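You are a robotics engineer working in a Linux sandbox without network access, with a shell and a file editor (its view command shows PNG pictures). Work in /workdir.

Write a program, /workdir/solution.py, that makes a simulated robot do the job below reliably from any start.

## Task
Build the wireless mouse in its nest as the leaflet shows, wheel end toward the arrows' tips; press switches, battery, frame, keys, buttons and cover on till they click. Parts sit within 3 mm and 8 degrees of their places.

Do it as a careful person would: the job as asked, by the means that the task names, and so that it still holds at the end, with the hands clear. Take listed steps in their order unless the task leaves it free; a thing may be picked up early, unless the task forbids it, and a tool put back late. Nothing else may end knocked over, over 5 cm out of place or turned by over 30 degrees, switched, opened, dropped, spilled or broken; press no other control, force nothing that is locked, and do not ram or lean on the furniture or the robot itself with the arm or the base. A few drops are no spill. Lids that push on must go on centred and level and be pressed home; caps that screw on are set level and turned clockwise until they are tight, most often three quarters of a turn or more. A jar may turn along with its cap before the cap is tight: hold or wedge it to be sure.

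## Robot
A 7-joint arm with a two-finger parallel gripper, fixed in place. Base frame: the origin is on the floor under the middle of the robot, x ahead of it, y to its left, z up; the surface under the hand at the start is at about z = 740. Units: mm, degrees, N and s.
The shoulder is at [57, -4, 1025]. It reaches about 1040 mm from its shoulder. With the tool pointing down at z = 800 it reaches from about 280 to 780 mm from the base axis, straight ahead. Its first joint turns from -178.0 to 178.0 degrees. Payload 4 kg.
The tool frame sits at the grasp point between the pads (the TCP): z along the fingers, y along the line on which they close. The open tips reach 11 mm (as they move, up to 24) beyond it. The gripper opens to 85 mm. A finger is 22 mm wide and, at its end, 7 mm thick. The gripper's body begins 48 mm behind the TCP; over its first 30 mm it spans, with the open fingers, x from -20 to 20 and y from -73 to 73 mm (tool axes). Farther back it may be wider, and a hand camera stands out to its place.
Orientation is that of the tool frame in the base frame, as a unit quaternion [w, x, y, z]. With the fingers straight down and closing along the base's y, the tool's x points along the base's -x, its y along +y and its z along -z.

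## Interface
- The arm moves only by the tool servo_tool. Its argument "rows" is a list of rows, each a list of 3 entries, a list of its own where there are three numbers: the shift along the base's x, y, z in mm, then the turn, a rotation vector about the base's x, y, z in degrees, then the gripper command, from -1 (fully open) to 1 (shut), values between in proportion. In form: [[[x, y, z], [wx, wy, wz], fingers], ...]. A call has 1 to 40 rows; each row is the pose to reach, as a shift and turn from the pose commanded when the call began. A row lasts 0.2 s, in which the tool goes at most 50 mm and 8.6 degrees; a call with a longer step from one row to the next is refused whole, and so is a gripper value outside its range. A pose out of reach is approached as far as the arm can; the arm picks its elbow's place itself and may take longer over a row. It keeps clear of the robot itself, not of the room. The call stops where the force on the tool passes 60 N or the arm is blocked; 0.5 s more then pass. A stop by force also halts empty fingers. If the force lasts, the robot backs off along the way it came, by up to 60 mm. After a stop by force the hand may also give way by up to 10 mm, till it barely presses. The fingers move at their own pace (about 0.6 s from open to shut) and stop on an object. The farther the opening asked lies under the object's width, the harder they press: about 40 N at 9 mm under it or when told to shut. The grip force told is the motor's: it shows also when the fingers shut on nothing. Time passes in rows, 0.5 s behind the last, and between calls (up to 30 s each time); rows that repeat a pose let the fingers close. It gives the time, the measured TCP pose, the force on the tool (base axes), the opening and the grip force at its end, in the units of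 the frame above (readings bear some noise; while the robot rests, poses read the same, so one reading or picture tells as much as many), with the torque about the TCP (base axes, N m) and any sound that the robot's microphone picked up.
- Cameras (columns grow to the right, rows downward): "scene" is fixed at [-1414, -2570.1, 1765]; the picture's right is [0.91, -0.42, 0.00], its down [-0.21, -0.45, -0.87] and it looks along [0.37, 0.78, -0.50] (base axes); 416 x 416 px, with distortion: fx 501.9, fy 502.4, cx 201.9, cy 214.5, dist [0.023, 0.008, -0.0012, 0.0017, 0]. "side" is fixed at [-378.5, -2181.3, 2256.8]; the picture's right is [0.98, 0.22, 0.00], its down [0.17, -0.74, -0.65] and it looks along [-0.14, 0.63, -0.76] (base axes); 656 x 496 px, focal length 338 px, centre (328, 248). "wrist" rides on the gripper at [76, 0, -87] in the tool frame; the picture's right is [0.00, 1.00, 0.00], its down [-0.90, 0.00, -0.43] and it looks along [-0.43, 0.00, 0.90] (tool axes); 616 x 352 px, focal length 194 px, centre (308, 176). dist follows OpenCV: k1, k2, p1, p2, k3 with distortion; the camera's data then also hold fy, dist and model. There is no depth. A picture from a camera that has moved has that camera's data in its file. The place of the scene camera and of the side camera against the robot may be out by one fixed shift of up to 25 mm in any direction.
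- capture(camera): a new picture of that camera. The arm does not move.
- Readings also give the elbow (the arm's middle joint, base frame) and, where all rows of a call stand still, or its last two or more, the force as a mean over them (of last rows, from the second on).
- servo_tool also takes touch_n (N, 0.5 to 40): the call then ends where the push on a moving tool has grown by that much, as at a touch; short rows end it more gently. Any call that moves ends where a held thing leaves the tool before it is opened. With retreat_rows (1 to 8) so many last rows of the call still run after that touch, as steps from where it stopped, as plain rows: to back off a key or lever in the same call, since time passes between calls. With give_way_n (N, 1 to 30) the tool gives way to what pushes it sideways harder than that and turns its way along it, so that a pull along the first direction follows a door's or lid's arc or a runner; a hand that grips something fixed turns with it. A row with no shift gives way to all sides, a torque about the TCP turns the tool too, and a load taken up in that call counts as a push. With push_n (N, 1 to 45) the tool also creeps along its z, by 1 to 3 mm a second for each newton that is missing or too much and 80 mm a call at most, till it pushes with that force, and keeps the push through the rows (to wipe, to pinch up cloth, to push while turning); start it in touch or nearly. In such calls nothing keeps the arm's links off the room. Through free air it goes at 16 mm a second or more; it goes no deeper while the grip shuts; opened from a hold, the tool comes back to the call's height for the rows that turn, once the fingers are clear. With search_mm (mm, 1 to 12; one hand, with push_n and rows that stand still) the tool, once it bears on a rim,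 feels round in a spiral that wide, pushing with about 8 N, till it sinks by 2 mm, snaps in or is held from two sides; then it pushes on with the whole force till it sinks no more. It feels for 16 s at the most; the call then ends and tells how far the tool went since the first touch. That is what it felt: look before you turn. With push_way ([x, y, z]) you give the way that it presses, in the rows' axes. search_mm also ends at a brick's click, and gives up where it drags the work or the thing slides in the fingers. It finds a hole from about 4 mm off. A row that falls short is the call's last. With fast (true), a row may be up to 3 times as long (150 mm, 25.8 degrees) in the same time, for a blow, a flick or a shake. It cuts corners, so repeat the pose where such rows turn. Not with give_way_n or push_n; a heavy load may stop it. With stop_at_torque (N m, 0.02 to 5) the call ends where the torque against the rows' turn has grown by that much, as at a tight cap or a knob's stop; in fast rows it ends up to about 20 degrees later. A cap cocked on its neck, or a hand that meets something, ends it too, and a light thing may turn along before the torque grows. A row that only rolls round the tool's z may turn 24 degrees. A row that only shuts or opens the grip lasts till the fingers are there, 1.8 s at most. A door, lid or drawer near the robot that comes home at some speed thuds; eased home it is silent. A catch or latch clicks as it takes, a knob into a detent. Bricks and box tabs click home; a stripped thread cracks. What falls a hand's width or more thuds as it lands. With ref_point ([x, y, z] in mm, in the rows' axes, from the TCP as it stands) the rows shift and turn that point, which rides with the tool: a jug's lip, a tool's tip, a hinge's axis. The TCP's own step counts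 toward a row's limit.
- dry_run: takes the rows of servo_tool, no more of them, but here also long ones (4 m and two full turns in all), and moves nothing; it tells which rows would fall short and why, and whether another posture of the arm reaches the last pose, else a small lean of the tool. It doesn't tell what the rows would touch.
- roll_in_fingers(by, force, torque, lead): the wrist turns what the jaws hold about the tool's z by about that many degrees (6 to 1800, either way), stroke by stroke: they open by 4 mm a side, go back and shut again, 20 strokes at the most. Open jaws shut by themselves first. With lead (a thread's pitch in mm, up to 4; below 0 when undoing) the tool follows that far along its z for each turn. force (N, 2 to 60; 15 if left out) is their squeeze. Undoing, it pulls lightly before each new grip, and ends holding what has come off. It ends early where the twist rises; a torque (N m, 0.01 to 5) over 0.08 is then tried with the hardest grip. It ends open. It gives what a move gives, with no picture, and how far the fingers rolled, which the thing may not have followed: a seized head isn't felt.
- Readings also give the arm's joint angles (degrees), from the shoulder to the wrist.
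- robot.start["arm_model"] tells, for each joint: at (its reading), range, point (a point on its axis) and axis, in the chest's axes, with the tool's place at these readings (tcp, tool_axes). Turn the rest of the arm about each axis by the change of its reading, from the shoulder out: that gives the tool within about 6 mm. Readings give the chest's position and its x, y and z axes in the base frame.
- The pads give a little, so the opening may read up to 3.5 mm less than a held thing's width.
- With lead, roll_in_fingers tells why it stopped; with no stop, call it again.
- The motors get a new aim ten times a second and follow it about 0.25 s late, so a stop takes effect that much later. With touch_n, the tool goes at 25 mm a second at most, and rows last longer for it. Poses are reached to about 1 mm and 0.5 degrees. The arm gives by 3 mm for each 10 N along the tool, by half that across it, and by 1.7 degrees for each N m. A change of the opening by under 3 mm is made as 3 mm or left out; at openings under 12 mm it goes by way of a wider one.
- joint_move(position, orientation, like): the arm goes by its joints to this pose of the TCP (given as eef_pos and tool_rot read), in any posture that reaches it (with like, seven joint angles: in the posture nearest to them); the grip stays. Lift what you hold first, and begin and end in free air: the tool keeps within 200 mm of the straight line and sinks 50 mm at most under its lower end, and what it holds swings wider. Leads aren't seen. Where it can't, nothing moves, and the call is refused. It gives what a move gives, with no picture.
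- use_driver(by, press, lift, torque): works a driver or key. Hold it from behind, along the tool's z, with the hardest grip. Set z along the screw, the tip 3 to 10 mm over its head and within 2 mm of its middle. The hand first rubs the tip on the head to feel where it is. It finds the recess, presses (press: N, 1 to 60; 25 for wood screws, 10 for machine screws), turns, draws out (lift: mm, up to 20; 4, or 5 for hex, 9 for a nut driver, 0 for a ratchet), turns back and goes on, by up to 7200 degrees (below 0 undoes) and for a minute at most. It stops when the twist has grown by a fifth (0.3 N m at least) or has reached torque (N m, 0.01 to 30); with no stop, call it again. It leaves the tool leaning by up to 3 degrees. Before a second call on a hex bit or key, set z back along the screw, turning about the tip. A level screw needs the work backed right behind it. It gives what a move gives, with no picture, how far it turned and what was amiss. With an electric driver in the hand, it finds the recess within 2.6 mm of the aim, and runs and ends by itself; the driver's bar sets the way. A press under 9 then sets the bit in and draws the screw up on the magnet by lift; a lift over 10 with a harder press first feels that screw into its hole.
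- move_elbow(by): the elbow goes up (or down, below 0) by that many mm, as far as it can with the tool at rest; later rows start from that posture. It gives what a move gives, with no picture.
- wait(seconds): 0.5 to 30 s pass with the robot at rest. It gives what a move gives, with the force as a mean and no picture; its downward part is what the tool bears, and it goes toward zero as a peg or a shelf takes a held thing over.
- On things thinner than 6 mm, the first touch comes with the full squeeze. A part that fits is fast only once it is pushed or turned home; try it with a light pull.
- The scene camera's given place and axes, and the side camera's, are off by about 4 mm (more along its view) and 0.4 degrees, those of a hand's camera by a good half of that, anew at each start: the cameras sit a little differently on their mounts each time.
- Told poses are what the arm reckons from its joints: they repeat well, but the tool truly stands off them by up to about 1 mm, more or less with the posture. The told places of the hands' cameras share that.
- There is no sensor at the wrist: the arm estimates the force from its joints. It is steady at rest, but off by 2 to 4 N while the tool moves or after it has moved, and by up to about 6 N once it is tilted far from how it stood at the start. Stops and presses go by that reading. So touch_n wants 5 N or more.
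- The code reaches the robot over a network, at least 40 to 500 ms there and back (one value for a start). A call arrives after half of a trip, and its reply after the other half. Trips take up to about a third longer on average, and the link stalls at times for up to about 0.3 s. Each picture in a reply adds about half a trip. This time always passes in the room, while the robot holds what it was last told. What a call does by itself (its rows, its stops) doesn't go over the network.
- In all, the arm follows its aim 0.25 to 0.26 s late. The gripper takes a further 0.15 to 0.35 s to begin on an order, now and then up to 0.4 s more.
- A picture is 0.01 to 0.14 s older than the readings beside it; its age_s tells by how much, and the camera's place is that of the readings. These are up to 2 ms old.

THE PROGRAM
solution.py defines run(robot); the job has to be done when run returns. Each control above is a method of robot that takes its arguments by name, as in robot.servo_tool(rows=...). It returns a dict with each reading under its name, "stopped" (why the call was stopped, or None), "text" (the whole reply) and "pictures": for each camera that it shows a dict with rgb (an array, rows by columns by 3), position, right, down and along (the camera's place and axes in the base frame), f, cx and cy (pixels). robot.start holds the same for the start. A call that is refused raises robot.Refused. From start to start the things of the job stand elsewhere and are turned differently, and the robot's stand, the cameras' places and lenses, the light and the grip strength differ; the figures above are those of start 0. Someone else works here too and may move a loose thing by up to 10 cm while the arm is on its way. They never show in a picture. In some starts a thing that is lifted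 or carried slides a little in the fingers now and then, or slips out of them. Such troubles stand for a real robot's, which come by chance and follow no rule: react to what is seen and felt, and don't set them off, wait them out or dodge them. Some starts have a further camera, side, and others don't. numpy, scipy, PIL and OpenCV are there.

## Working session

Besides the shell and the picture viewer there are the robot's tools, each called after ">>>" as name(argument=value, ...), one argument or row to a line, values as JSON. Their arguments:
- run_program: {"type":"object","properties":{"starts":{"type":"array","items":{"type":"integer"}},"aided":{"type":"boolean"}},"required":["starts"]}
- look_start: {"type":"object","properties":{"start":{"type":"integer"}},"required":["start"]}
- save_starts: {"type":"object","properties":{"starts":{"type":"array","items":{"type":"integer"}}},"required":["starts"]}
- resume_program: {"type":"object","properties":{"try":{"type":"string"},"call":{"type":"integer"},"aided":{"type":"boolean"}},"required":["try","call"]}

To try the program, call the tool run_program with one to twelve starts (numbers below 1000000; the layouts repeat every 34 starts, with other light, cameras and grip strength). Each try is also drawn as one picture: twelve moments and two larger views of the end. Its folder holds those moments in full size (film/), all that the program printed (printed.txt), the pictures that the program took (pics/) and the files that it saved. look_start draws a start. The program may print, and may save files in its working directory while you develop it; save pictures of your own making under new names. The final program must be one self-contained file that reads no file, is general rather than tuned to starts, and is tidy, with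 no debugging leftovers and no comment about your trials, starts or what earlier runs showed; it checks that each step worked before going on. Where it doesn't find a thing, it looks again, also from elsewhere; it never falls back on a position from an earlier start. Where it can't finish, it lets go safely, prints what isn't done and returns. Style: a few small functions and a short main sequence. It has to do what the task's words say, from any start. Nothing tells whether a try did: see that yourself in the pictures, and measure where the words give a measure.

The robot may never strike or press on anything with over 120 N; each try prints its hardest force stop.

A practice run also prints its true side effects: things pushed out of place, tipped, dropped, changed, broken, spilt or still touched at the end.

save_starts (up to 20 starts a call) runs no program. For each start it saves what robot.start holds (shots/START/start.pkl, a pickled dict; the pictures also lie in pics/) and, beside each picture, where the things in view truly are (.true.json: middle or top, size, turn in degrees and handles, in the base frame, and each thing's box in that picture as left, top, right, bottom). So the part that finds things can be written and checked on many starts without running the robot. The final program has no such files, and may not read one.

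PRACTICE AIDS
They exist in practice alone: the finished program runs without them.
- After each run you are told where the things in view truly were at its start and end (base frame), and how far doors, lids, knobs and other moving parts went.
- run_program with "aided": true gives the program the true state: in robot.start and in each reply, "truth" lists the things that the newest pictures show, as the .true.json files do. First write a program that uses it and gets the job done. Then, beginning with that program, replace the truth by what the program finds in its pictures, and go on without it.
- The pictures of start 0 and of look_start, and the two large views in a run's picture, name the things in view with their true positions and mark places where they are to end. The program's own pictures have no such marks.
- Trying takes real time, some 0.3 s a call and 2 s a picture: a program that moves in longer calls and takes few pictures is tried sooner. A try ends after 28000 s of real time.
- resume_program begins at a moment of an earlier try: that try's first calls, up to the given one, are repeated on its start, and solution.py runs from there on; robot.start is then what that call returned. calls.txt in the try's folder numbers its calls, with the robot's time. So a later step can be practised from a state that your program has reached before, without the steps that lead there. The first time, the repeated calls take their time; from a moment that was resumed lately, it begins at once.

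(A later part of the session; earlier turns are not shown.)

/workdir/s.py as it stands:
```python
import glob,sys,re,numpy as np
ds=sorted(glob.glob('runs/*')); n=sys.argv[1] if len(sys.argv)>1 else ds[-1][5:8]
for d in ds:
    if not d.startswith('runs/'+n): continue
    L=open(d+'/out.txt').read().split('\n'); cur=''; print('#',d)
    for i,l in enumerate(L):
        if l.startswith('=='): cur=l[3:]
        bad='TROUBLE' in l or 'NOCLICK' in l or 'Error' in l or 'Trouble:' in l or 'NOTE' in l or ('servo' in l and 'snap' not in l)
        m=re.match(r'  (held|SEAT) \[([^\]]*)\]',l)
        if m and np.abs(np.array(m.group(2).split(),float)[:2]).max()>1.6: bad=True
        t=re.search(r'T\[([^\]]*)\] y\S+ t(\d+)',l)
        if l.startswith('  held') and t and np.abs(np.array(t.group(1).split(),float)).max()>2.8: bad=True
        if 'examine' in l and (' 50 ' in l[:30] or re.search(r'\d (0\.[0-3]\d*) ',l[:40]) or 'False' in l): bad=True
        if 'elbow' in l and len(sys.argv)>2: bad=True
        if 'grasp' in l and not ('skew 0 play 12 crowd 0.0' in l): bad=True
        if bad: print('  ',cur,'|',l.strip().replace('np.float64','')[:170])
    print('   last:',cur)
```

```bash
cd /workdir; python s.py 034
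```

```text
# runs/034_start13
   weight call 400 | examine weight 14 2 0.02 False [529.34 257.96 744.84] -49.79 -0.0 T[  9.8 128.7  -2.2] y6 t0 z[740.0, 754.0]
   key call 570 | examine key 14 2 0.02 False [533.74 290.33 740.04] 0.06 1.0 T[-113.3   58.3    4.6] y-10 t90 z[740.0, 747.0]
   key call 570 | NOTE swing refused
   right button call 712 | examine right button 14 2 0.0 True [728.5  287.44 740.04] -126.74 1.0 T[16.6 84.6 -0.1] y7 t0 z[740.0, 756.0]
   last: cover call 747
# runs/034_start14
   switch call 129 | NOTE swing refused
   switch call 180 | TROUBLE 216 it slipped out of the fingers t 464.6 in nest [-76.64  27.27  74.05]
   switch call 255 | TROUBLE 269 it slipped out of the fingers t 572.2 in nest [-321.81  -48.91   83.65]
   weight call 414 | examine weight 14 2 0.01 False [ 651.47 -271.97  745.05] 0.81 -0.0 T[69.4 51.1 -2. ] y-122 t0 z[740.0, 754.0]
   battery call 438 | TROUBLE 443 it has been moved t 936.4 in nest [-26.17 137.69  48.06]
   battery call 438 | examine battery 50 2 0.27 False [772.4   14.75 752.75] -265.17 -1.0 T[106.4 -59.3   0.5] y17 t0 z[740.0, 753.0]
   frame call 486 | servo [8, 3] [ 1.9  1.2 -1.6]  [2.0, -7.3, 7.7] 57.6 [('the tool went since the first touch', [0.4, 1.5, -0.1])]
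   frame call 486 | NOTE SEARCH [-0.95  2.29  1.34] None
   frame call 486 | servo [] [-2.32  6.83 -5.65]  [0.4, 0.8, 0.4] 67.2
   key call 606 | TROUBLE 634 it slipped out of the fingers t 1405.3 in nest [-254.21  -60.89  120.15]
   right button call 784 | examine right button 14 2 0.01 True [ 643.27 -159.92  740.25] 24.81 1.0 T[83.1 85.   0.1] y47 t0 z[740.0, 756.0]
   cover call 824 | TROUBLE 834 it slipped out of the fingers t 1867.0 in nest [ 16.49 -49.8   68.95]
   cover call 824 | examine cover 50 2 0.31 True [544.11 -13.72 740.25] -91.44 1.0 T[78.3 42.3  0.5] y5 t0 z[740.0, 757.0]
   last: cover call 824
# runs/034_start15
   lens call 70 | servo [8, 3] [0. 0. 0.] stopped in row 2: it sank and bears again, or [-0.8, -2.1, 1.1] 8.0 [('the tool went since the first touch', [1.3, 1.5, -1.8])]
   lens call 70 | NOTE SEARCH [-1.56  1.68 -0.54] stopped in row 2: it sank and bears again, or is held from two sides; the commanded pose is now the measured one
   switch call 113 | servo [8, 3] [0. 0. 0.] stopped in row 2: it sank and bears again, or [-0.8, -1.4, 0.3] 12.8 [('the tool went since the first touch', [1.8, -1.4, -1.3])]
   switch call 113 | NOTE SEARCH [0.74 1.93 2.06] stopped in row 2: it sank and bears again, or is held from two sides; the commanded pose is now the measured one
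   weight call 403 | examine weight 14 2 0.07 False [ 441.12 -245.75  744.99] -75.19 0.0 T-
   key call 588 | examine key 14 2 0.06 False [ 572.85 -276.07  740.19] -199.45 1.0 T-
   key call 588 | NOTE swing refused
   last: cover call 717
# runs/034_start16
   bottom call 49 | examine bottom 14 2 0.39 True [173.9  562.82 740.03] 43.2 1.0 T[-0.9  0.6  0. ] y0 t0 z[740.0, 758.0]
   lens call 71 | TROUBLE 81 it slipped out of the fingers t 149.0 in nest [-42.31   9.85  74.97]
   lens call 71 | TROUBLE 100 it slipped out of the fingers t 180.9 in nest [ 0.39 -3.59 66.17]
   lens call 71 | examine lens 50 2 0.29 True [487.95 325.08 747.78] -44.84 -0.34 T[ -34.9 -145.8   -0.4] y-32 t0 z[740.0, 753.0]
   lens call 71 | servo [8, 3] [-2.1 -0.1 -2.6]  [5.0, 5.8, 7.2] 8.0 [('the tool went since the first touch', [-1.9, 0.0, -2.1])]
   lens call 71 | NOTE SEARCH [-1.22 -0.14 -1.17] None
   lens call 71 | servo [] [-5.95 -4.62 -7.3 ]  [-0.3, 0.3, -3.1] 10.9
   switch call 159 | grasp skew 0 play 5 crowd 52.23 [583.16 -75.12   0.  ] 12.6
   switch call 159 | TROUBLE 191 it slipped out of the fingers t 368.3 in nest [-332.73  -32.32   97.26]
   weight call 404 | examine weight 14 2 0.01 False [578.25 263.36 744.83] 49.08 0.0 T[ 85.8 -79.4 -14.2] y133 t0 z[752.0, 766.0]
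   weight call 430 | examine weight 14 2 0.01 False [698.22 250.96 744.83] -235.02 0.0 T[187.3 -81.4 -14.2] y69 t0 z[752.0, 766.0]
   weight call 430 | servo [8, 3] [0. 0. 0.] stopped in row 2: it sank and bears again, or [-0.6, 0.5, -0.9] 9.9 [('the tool went since the first touch', [-1.7, -1.0, -0.1])]
   weight call 430 | NOTE SEARCH [-0.29 -0.63 -0.49] stopped in row 2: it sank and bears again, or is held from two sides; the commanded pose is now the measured one
   key call 619 | TROUBLE 628 it has been moved t 1222.2 in nest [ 208.66 -263.28   42.46]
   key call 619 | examine key 50 2 0.02 False [483.7   11.28 744.33] -225.54 0.0 T[-90.  -15.2   1.3] y24 t90 z[740.0, 747.0]
   key call 619 | NOTE survey
   last: cover call 784
# runs/034_start17
   lens call 75 | grasp skew 0 play 5 crowd 5.0 [572.36 -17.33  -0.  ] 7.4
   lens call 75 | grasp skew 0 play 5 crowd 2.0 [575.82 -17.22 -20.  ] 7.4
   lens call 75 | TROUBLE 80 it has been moved t 139.8 in nest [-134.35   90.37   49.31]
   lens call 75 | examine lens 50 2 0.49 True [603.36 104.35 747.85] -99.09 -0.34 T[-65.8 -93.6  -0.3] y-21 t0 z[740.0, 753.0]
   lens call 75 | grasp skew 0 play 8 crowd 18.0 [562.36 -19.65   0.  ] 19.9
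   lens call 75 | grasp skew 0 play 12 crowd 7.0 [550.57 -20.09  50.  ] 19.9
   lens call 75 | TROUBLE 94 it has been moved t 169.6 in nest [-124.44   66.78   43.41]
   lens call 75 | examine lens 50 2 0.56 True [627.11 103.62 750.54] -94.6 -0.5 T-
   lens call 75 | grasp skew 0 play 12 crowd 22.0 [ 574.66 -104.18    0.  ] 13.8
   lens call 75 | grasp skew 0 play 12 crowd 6.0 [573.54  76.27  40.  ] 13.8
   lens call 75 | TROUBLE 111 the fingers met something t 209.2 in nest [-110.95   91.98   27.71]
   lens call 75 | examine lens 50 2 0.66 True [638.03  91.16 752.59] -96.44 -1.0 T[ -37.  -105.8    0.3] y-18 t0 z[740.0, 753.0]
   lens call 75 | grasp skew 0 play 8 crowd 13.0 [591.87 -15.25  -0.  ] 19.9
   lens call 75 | grasp skew 0 play 5 crowd 3.0 [588.86 -15.33 -20.  ] 19.9
   lens call 75 | TROUBLE 128 the fingers met something t 246.6 in nest [-110.75  108.38   31.71]
   lens call 75 | examine lens 50 2 0.54 True [618.96  96.79 740.09] -8.84 1.0 T[ -56.  -100.2    0.3] y69 t0 z[740.0, 753.0]
   lens call 75 | grasp skew 0 play 5 crowd 8.0 [567.51 -18.68   0.  ] 7.4
   lens call 75 | grasp skew 0 play 5 crowd 4.0 [570.95 -18.56 -20.  ] 7.4
   lens call 75 | TROUBLE 143 the fingers met something t 276.4 in nest [-116.25   88.88   37.31]
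   lens call 75 | examine lens 50 2 0.7 True [638.6   93.36 752.59] 83.18 -1.0 T[ -36.4 -103.6    0.3] y161 t0 z[740.0, 753.0]
   lens call 75 | grasp skew 0 play 5 crowd 14.0 [592.76 -15.83   0.  ] 19.9
   lens call 75 | grasp skew 0 play 12 crowd 6.0 [581.   -16.16  30.  ] 19.9
   lens call 75 | TROUBLE 158 the fingers met something t 306.8 in nest [-114.55  100.38   29.11]
   lens call 75 | examine lens 50 2 0.49 True [648.67  74.32 740.09] 82.9 1.0 T[ -26.3 -122.7    0.3] y161 t0 z[740.0, 753.0]
   lens call 75 | grasp skew 0 play 5 crowd 6.0 [593.57  75.69  -0.  ] 7.4
   lens call 75 | TROUBLE 173 it has been moved t 339.7 in nest [-99.65 115.39  48.91]
   lens call 75 | examine lens 50 2 0.51 True [644.68  95.4  747.85] -96.21 -0.34 T[ -24.5 -102.2   -0.3] y-18 t0 z[740.0, 753.0]
   lens call 75 | grasp skew 0 play 12 crowd 7.0 [601.69 -15.26  -0.  ] 19.9
   lens call 75 | grasp skew 0 play 5 crowd 7.0 [600.19  74.01   0.  ] 12.5
   lens call 75 | TROUBLE 189 the fingers met something t 374.1 in nest [-113.96  121.18   28.01]
   lens call 75 | examine lens 50 2 0.44 True [637.93  67.06 740.09] -7.04 1.0 T[ -37.1 -129.9    0.3] y71 t0 z[740.0, 753.0]
   lens call 75 | grasp skew 0 play 5 crowd 5.0 [582.03 -13.68  -0.  ] 7.4
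   lens call 75 | grasp skew 0 play 5 crowd 4.0 [588.83 -13.52  -0.  ] 7.4
   lens call 75 | TROUBLE 204 the fingers met something t 404.8 in nest [-85.85 111.39  29.21]
   last: lens call 75
# runs/034_start18
   bottom call 47 | NOTE survey
   bottom call 47 | grasp skew 0 play 12 crowd 53.23 [693.69   0.93  -0.  ] 57.6
   bottom call 47 | grasp skew 12 play 12 crowd 0.0 [730.21 -77.39  20.  ] 7.4
   bottom call 47 | TROUBLE 85 it slipped out of the fingers t 139.3 in nest [-104.32   54.26   75.4 ]
   bottom call 47 | grasp skew 0 play 5 crowd 42.73 [700.06   7.15  -0.  ] 57.6
   bottom call 47 | grasp skew 12 play 12 crowd 0.0 [735.96 -71.47  20.  ] 7.4
   bottom call 47 | held [-0.97 -0.09 -0.01] [-0.01 -0.99 -0.16] 0.37 slid [-1.39  0.08  2.28] -5.61 0.45 T[1.5 1.6 4.3] y0 t3 z[767.0, 792.0]
   bottom call 47 | servo [8, 3] [0. 0. 0.] stopped in row 2: it sank and bears again, or [-0.7, -0.2, 0.6] 57.5 [('the tool went since the first touch', [1.1, 1.7, -2.5])]
   bottom call 47 | NOTE SEARCH [0.04 3.19 2.4 ] stopped in row 2: it sank and bears again, or is held from two sides; the commanded pose is now the measured one
   board call 147 | examine board 50 2 0.46 True [413.81 571.12 739.  ] -31.61 1.0 T[-0.2 -1.  -0.8] y0 t0 z[740.0, 749.0]
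   switch call 302 | NOTE swing refused
   switch call 302 | NOTE swing refused
   weight call 422 | TROUBLE 427 it has been moved t 819.9 in nest [ 20.72 109.22  45.1 ]
   weight call 422 | examine weight 50 2 0.36 False [651.98 404.91 745.  ] 43.68 -0.0 T[-77.  -69.3  -2. ] y-153 t0 z[740.0, 754.0]
   weight call 458 | grasp skew -12 play 12 crowd 0.0 [817.96   5.63  30.  ] 9.8
   weight call 458 | TROUBLE 467 the fingers missed it t 887.1 in nest [  9.64 166.    28.8 ]
   weight call 458 | grasp skew 12 play 12 crowd 0.0 [816.85 -42.84  50.  ] 9.8
   battery call 544 | servo [8, 3] [0. 0. 0.] stopped in row 2: it sank and bears again, or [-1.1, -2.4, 1.1] 35.9 [('the tool went since the first touch', [0.3, 2.1, 0.2])]
   battery call 544 | NOTE SEARCH [-0.94  1.84  2.63] stopped in row 2: it sank and bears again, or is held from two sides; the commanded pose is now the measured one
   battery call 544 | SEAT [-1.62 -0.15 -1.58] 0.27 0.57 T[-1.5 -0.7 -2.7] y0 t0 z[754.0, 767.0]
   frame call 591 | TROUBLE 597 the fingers met something t 1124.8 in nest [138.83   1.05  25.  ]
   frame call 591 | examine frame 50 1 0.78 True [740.17 295.69 740.2 ] -59.46 1.0 T[-0.1 -0.5 -0.1] y-0 t0 z[740.0, 755.0]
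   key call 650 | take(bench, grasp, view)
   last: key call 650
# runs/034_start19
   board call 94 | examine board 50 2 0.56 True [347.88 571.93 739.11] -2.02 1.0 T[-0.1 -0.2 -0.7] y-0 t0 z[740.0, 749.0]
   key call 456 | grasp skew 0 play 8 crowd 0.0 [542.35 -50.96 -12.  ] 8.6
   key call 552 | examine key 14 2 0.0 False [544.71 279.33 740.31] -232.16 1.0 T[-38.3  22.3   4.9] y137 t90 z[740.0, 747.0]
   key call 552 | NOTE swing refused
   last: cover call 681
# runs/034_start20
   lens call 68 | examine lens 14 2 0.03 True [627.91 -24.83 752.64] -101.12 -1.0 T-
   lens call 68 | NOTE survey
   weight call 354 | examine weight 14 2 0.04 False [ 564.45 -229.09  744.94] -172.59 0.0 T[   9.6 -124.   -14.1] y69 t0 z[752.0, 766.0]
   weight call 382 | examine weight 14 2 0.03 False [ 448.77 -345.36  744.94] -24.44 0.0 T[-26.9  80.8  -2.1] y101 t0 z[740.0, 754.0]
   weight call 382 | TROUBLE 396 it slipped out of the fingers t 692.0 in nest [ 18.78 -36.2   73.26]
   weight call 382 | grasp skew 0 play 5 crowd 56.23 [540.18  17.77  -0.  ] 9.6
   last: cover call 703
```

```bash
cd /workdir && ls && wc -l src/*.py
```

```text
P5.pkl
P5b.pkl
P5c.pkl
P5d.pkl
P5e.pkl
bak
base_lib.py
c1.py
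c10.py
c11.py
c12.py
c13.py
c2.py
c3.py
c4.py
c5.py
c6.py
c7.py
c8.py
c9.py
d1.py
e1.py
ed.py
ld.py
m1.py
m2.py
m3.py
m4.py
m5.py
mk.sh
o.sh
off.py
pics
rl.py
runs
s.py
shots
show_true.py
solution.py
src
start0
t1.py
t10.py
t2.py
t3.py
t4.py
t5.py
t6.py
t7.py
t8.py
t9.py
tl.py
v
vt.py
   72 src/a_geo.py
   89 src/b_shapes.py
  162 src/c_view.py
  137 src/d_parts.py
   67 src/dev.py
  150 src/e_arm.py
  158 src/f_bench.py
  316 src/g_handle.py
  164 src/h_fit.py
   22 src/x_dyn.py
   19 src/x_grip.py
   18 src/x_probe.py
   15 src/x_search.py
   70 src/x_survey.py
   22 src/x_top.py
 1481 total
```

```bash
cd /workdir && cat src/a_geo.py src/b_shapes.py src/c_view.py
```

```text
"""Builds the wireless mouse in its nest, guided by the hand camera."""
import functools
import itertools

import cv2
import numpy as np
from scipy.spatial import ConvexHull
from scipy.spatial.transform import Rotation


class Trouble(Exception):
    """A step did not work."""


class Missing(Exception):
    """A part can't be had."""


class Slip(Trouble):
    """The held part has fallen."""


# ---------------------------------------------------------------- poses (4 x 4, mm and degrees)

def shift(x=0.0, y=0.0, z=0.0):
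    T = np.eye(4)
    T[:3, 3] = x, y, z
    return T


def turn(x=0.0, y=0.0, z=0.0):
    """The turn with this rotation vector."""
    T = np.eye(4)
    T[:3, :3] = cv2.Rodrigues(np.radians([x, y, z]))[0]
    return T


def at(x, y, z, yaw=0.0):
    return shift(x, y, z) @ turn(z=yaw)


def raised(pose, by):
    return shift(z=by) @ pose


def hand(x, y, z, heading, lean=0.0):
    """A tool pose with the camera's side toward heading and the fingers leaning that way."""
    return at(x, y, z, heading) @ turn(y=-lean) @ turn(x=180)


inv = np.linalg.inv


def apply(T, points):
    return np.asarray(points, float) @ T[:3, :3].T + T[:3, 3]


def rotvec(T):
    return Rotation.from_matrix(T[:3, :3]).as_rotvec(degrees=True)


def wrap(angle):
    return (angle + 180) % 360 - 180


def bearing(v):
    return np.degrees(np.arctan2(v[1], v[0]))


def apart(A, B):
    """Level distance between two poses."""
    return np.linalg.norm(A[:2, 3] - B[:2, 3])


# ---------------------------------------------------------------- shapes

SIDES = (-1, 1)


def rect(x, y, width, length):
    return np.array([[-1, -1], [1, -1], [1, 1], [-1, 1]]) * [width / 2, length / 2] + [x, y]


def disc(x, y, radius, corners=16):
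    angles = np.arange(corners) * 2 * np.pi / corners
    return np.c_[np.cos(angles), np.sin(angles)] * radius + [x, y]


def both_sides(half):
    half = np.array(half, float)
    return np.r_[half, half[::-1] * [-1, 1, 1][:half.shape[1]]]


def level(outline, *heights):
    """The outline's corners at each of these heights."""
    return np.vstack([np.c_[outline, np.full(len(outline), z)] for z in heights])


def box(x, y, width, length, foot, top):
    return level(rect(x, y, width, length), foot, top)


class Shape:
    """A thing as the camera sees it, made of convex solids and flat marks.

    Sharp solids show all their edges and smooth ones their outline; hollow ones hide nothing, blocks only hide.
    """

    def __init__(self, sharp=(), smooth=(), hollow=(), blocks=(), marks=()):
        self.corners = np.vstack([*sharp, *smooth, *hollow, *blocks, *marks])
        self.hulls = [ConvexHull(solid) for solid in [*sharp, *smooth, *blocks]]
        drawn = [*enumerate(self.hulls[:len(sharp) + len(smooth)]), *((-1, ConvexHull(solid)) for solid in hollow)]
        up = np.array([0.0, 0.0, 1.0])
        edges = [(a, b, up, -up, False, -1) for mark in marks for a, b in zip(mark, np.roll(mark, 1, 0))]
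        for k, hull in drawn:
            for (face, j), other in np.ndenumerate(hull.neighbors):
                n1, n2 = hull.equations[[face, other], :3]
                if other > face and n1 @ n2 < 0.99999:
                    ends = hull.points[np.delete(hull.simplices[face], j)]
                    edges.append((*ends, n1, n2, 0 <= k < len(sharp) and n1 @ n2 < 0.7, k))
        samples = []
        for a, b, *rest in edges:
            length = np.linalg.norm(b - a)
            count = int(length / 1.3) + 1
            samples += [(a + (b - a) * (i + 0.5) / count, (b - a) / length, *rest) for i in range(count)]
        self.points, self.ways, self.n1, self.n2, self.sharp, self.owner = map(np.array, zip(*samples))

    def hides(self, points, eye, owner=-1):
        """Which of these points are hidden from the eye by the shape."""
        rays = eye - points
        hidden = np.zeros(len(points), bool)
        for k, hull in enumerate(self.hulls):
            height = points @ hull.equations[:, :3].T + hull.equations[:, 3] + 0.02
            slope = rays @ hull.equations[:, :3].T + 1e-9
            enter = np.where(slope < 0, -height / slope, 0).max(1)
            leave = np.where(slope > 0, -height / slope, 1).min(1)
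            hidden |= (leave > np.maximum(enter, 0)) & (owner != k)
        return hidden

    def edges(self, eye):
        """Points on the edges that show from the eye, and the edges' directions."""
        front1, front2 = (((eye - self.points) * n).sum(1) > 0 for n in (self.n1, self.n2))
        shown = np.flatnonzero((front1 != front2) | (front1 & self.sharp))
        shown = shown[~self.hides(self.points[shown], eye, self.owner[shown])]
        return self.points[shown], self.ways[shown]


def tip_depth(gap):
    """How far the finger tips reach beyond the TCP at this opening."""
    return np.sqrt(57.15 ** 2 - (gap / 2 - 5.6) ** 2) - 32.75


def finger_shape(gap):
    """The gripper in the tool frame; its marks are the pads' edges that stand out against the table."""
    tip, half = tip_depth(gap), gap / 2
    pads = [box(0, s * (half + 3.5), 21.4, 7, tip - 37.5, tip) for s in SIDES]
    links = [box(0, s * (half + 11), 17, 8, tip - 45, tip - 8) for s in SIDES]
    knuckles = [box(0, s * (half + 34), 39, 70, -70, tip - 46) for s in SIDES]
    edges = np.array([[(-10.7, half, tip - 35), (-10.7, half, tip)], [(-10.7, half, tip), (10.7, half, tip)],
                      [(10.7, half + 7, tip - 8), (10.7, half + 7, tip - 2)]])
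    return Shape(blocks=pads + links + knuckles + [box(0, 0, 42, 150, -70, -46)], marks=[*edges, *edges * [1, -1, 1]])


# ---------------------------------------------------------------- pictures

MOUNT = shift(75.7, 0, -87) @ turn(y=-25.5) @ turn(z=90)    # the hand camera's nominal place on the tool
MAT = np.array([0.45, 1.0, 0.78])                           # the table's green; colours are scaled to it


def covered(size, clouds, margin):
    """A mask of the picture's border and of the convex hulls of these clouds of pixels, widened by a margin."""
    mask = np.zeros(size, np.uint8)
    for pixels in clouds:
        cv2.fillConvexPoly(mask, cv2.convexHull(np.rint(pixels).astype(np.int32)), 1)
    return cv2.dilate(mask, np.ones((2 * margin + 1,) * 2), borderValue=1) > 0


class View:
    """A picture of the hand camera, with the poses of the tool and the camera."""

    def __init__(self, picture, tool, mount, gap, held=None):
        self.rgb = picture["rgb"].astype(np.float32)
        self.light = (self.rgb / 255) ** 2.2
        self.focal, self.centre = picture["f"], np.array([picture["cx"], picture["cy"]]) - 0.5
        self.size = np.array(self.rgb.shape[1::-1])
        self.tool, self.camera, self.fingers = tool, tool @ mount, finger_shape(gap)
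        soft = cv2.GaussianBlur(self.rgb, (0, 0), 0.6) + 4
        red, green, blue = soft[..., 0] / soft[..., 1], soft[..., 1], soft[..., 2] / soft[..., 1]
        mat = (red < 0.7) & (blue > 0.6) & (blue < 1) & (green > 45)
        self.colour = soft * MAT / (np.median(soft[mat], 0) if mat.any() else 110 * MAT)
        self.tint = self.colour[..., ::2] / self.colour[..., 1:2]
        self.thing = np.linalg.norm(self.tint - MAT[::2], axis=2) > 0.17
        solids = [hull.points for hull in self.fingers.hulls] + ([] if held is None else [held])
        self.open = ~covered(green.shape, [self.project(apply(tool, points)) for points in solids], 3)

    def project(self, points, camera=None):
        local = apply(inv(self.camera if camera is None else camera), points)
        return local[..., :2] / np.maximum(local[..., 2:], 1) * self.focal + self.centre

    def ground(self, pixels, z):
        """Where the rays through these pixels meet the level z."""
        rays = np.c_[(pixels - self.centre) / self.focal, np.ones(len(pixels))] @ self.camera[:3, :3].T
        eye = self.camera[:3, 3]
        return eye + rays * (z - eye[2]) / np.minimum(rays[:, 2:], -0.05)

    def pixels(self, points):
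        return np.moveaxis(np.clip(np.rint(self.project(points)), 0, self.size - 1).astype(int), -1, 0)

    def read(self, layer, points):
        """A layer's values where these points show."""
        u, v = self.pixels(points)
        return layer[v, u]

    def signs(self, u, v, z):
        """The length and width of a patch of pixels at the level z, and its hue, vividness and brightness."""
        width, length = np.sqrt(12 * np.abs(np.linalg.eigvalsh(np.cov(self.ground(np.c_[u, v], z)[:, :2].T))))
        vivid = np.linalg.norm(self.tint[v, u] - MAT[::2], axis=1)
        red, green, blue = self.colour[v, u][vivid >= np.median(vivid)].mean(0)
        tint = np.array([red, blue]) / green - MAT[::2]
        return np.array([length, width, bearing(tint), np.linalg.norm(tint), green])

    def blobs(self, z, known):
        """The middles and signs of the things that show whole on the mat, but for the hulls of these clouds of points."""
        things = self.thing & ~covered(self.thing.shape, map(self.project, known), 1)
        _, labels, stats, _ = cv2.connectedComponentsWithStats((things | ~self.open).astype(np.uint8))
        for label in 1 + np.flatnonzero((stats[1:, 4] >= 6) & (stats[1:, 4] < 20000)):
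            v, u = np.nonzero(labels == label)
            middle = self.ground(np.c_[u, v], z).mean(0)
            if self.open[v, u].all() and self.slant(middle) < 1.25:
                yield middle, self.signs(u, v, z)

    def slant(self, points):
        """The tangent of the angle between straight down and the line of sight to these points."""
        rays = points - self.camera[:3, 3]
        return np.linalg.norm(rays[..., :2], axis=-1) / -rays[..., 2]

    def edginess(self):
        """How much of an edge there is at each pixel, for eight directions of the edge."""
        down, right = np.gradient(cv2.GaussianBlur(self.rgb, (0, 0), 0.8), axis=(0, 1))
        angles = np.arange(8) * np.pi / 8
        rise = np.array([np.linalg.norm(down * np.cos(a) - right * np.sin(a), axis=2) for a in angles], np.float32)
        rise = np.maximum(rise - 1.3 * np.roll(rise, 4, 0) - 1, 0) * self.open
        return rise / (rise + 5)

    def agreement(self, shape, pose, shifts):
        """How well the shape's edges lie on the picture's, in this pose moved by each of the shifts."""
        points, ways = shape.edges(apply(inv(pose), self.camera[:3, 3]))
        points, ahead = (apply(pose, p[::len(p) // 70 + 1]) for p in (points, points + ways))
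        direction = np.rint(bearing((self.project(ahead) - self.project(points)).T) / 22.5).astype(int) % 8
        u, v = self.pixels(points + shifts[:, None])
        return self.edginess[direction, v, u].mean(1)

    def match(self, shape, pose, others, reach):
        """Pairs a shape's edges with the picture's: (points, pixels found, normals, strengths)."""
        eye = self.camera[:3, 3]
        points, ways = shape.edges(apply(inv(pose), eye))
        for other, place in [*others, (self.fingers, self.tool)]:
            if other is not shape or place is not pose:
                shown = ~other.hides(apply(inv(place) @ pose, points), apply(inv(place), eye))
                points, ways = points[shown], ways[shown]
        pixels = self.project(apply(pose, points))
        along = self.project(apply(pose, points + ways)) - pixels
        scale = np.linalg.norm(along, axis=1)
        keep = (pixels > 4).all(1) & (pixels < self.size - 5).all(1) & (scale > 0.25 * np.median(np.r_[scale, 0]))
        points, pixels, along = points[keep], pixels[keep], along[keep] / scale[keep, None]
        if not keep.any():
            return points, pixels, along, np.zeros(0)
        normals = along[:, ::-1] * [-1, 1]
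        steps = np.arange(-reach - 1, reach + 1.01, 0.25)
        lines = pixels[:, None] + steps[:, None] * normals[:, None]
        profile = sum(cv2.remap(self.light, (lines + s * along[:, None]).astype(np.float32), None, cv2.INTER_CUBIC)
                      for s in (-0.6, 0, 0.6)) / 3
        rise = np.linalg.norm(profile[:, 4:] - profile[:, :-4], axis=2)
        before, here, after, steps = rise[:, :-2], rise[:, 1:-1], rise[:, 2:], steps[3:-3]
        merit = (here >= before) * (here > after) * here ** 0.35 * np.exp(-0.5 * (steps / (0.6 * reach)) ** 2)
        best = np.arange(len(merit)), merit.argmax(1)
        a, b, c = before[best], here[best], after[best]
        offset = steps[best[1]] + np.clip(0.125 * (a - c) / np.minimum(a - 2 * b + c, -1e-9), -0.2, 0.2)
        grey = 255 * np.maximum(profile.mean((1, 2)), 0.003) ** (1 / 2.2)
        contrast = b * 116 * (grey / 255) ** -1.2
        strength = np.clip((contrast - 3) / (6 + 0.1 * grey), 0, 1) * (merit[best] > 0)
        return points, pixels + offset[:, None] * normals, normals, strength


def align(scene, spread, reaches):
    """Finds the values that lay the models' edges on the pictures', and tells which share of them fits.

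    scene(values) lists (view, camera, shape, pose, other bodies); spread is how far each value may be off zero.
    """
    values, spread = np.zeros(len(spread)), np.array(spread, float)
    for reach in reaches:
        pairs = []
        for view, camera, shape, pose, others in scene(values):
            view.camera = camera
            pairs.append(view.match(shape, pose, others, reach))

        def misfit(trial):
            return np.concatenate([((view.project(apply(pose, points), camera) - found) * normals).sum(1)
                                   for (view, camera, _, pose, _), (points, found, normals, _) in zip(scene(trial), pairs)])

        first, strength = misfit(values), np.concatenate([pair[3] for pair in pairs])
        slopes = np.stack([(misfit(values + nudge) - first) / 0.01 for nudge in 0.01 * np.eye(len(values))], 1)
        step = np.zeros(len(values))
        for _ in range(6):
            weighted = slopes.T * strength / (1 + ((first + slopes @ step) / (0.3 * reach)) ** 2)
            step = -np.linalg.solve(weighted @ slopes + np.diag(spread ** -2), weighted @ first + values / spread ** 2)
        values = values + step
    return values, np.sum(strength * np.exp(-((first + slopes @ step) / 0.6) ** 2)) / max(len(strength), 10)


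def nudged(pose, values, axes=np.eye(4)):
    """The pose, shifted along and turned about these axes through its own origin."""
    frame = axes.copy()
    frame[:3, 3] = pose[:3, 3]
    return frame @ shift(*values[:3]) @ turn(*values[3:6]) @ inv(frame) @ pose


def fit(shape, pose, views, spread, others=(), axes=np.eye(4), reaches=(3, 2, 1.5, 1.25)):
    """The pose near the given one at which the shape fits the pictures, and how well (0 to 1)."""
    values, score = align(lambda v: [(view, view.camera, shape, nudged(pose, v, axes), others) for view in views],
                          spread, reaches)
    return nudged(pose, values, axes), score
```

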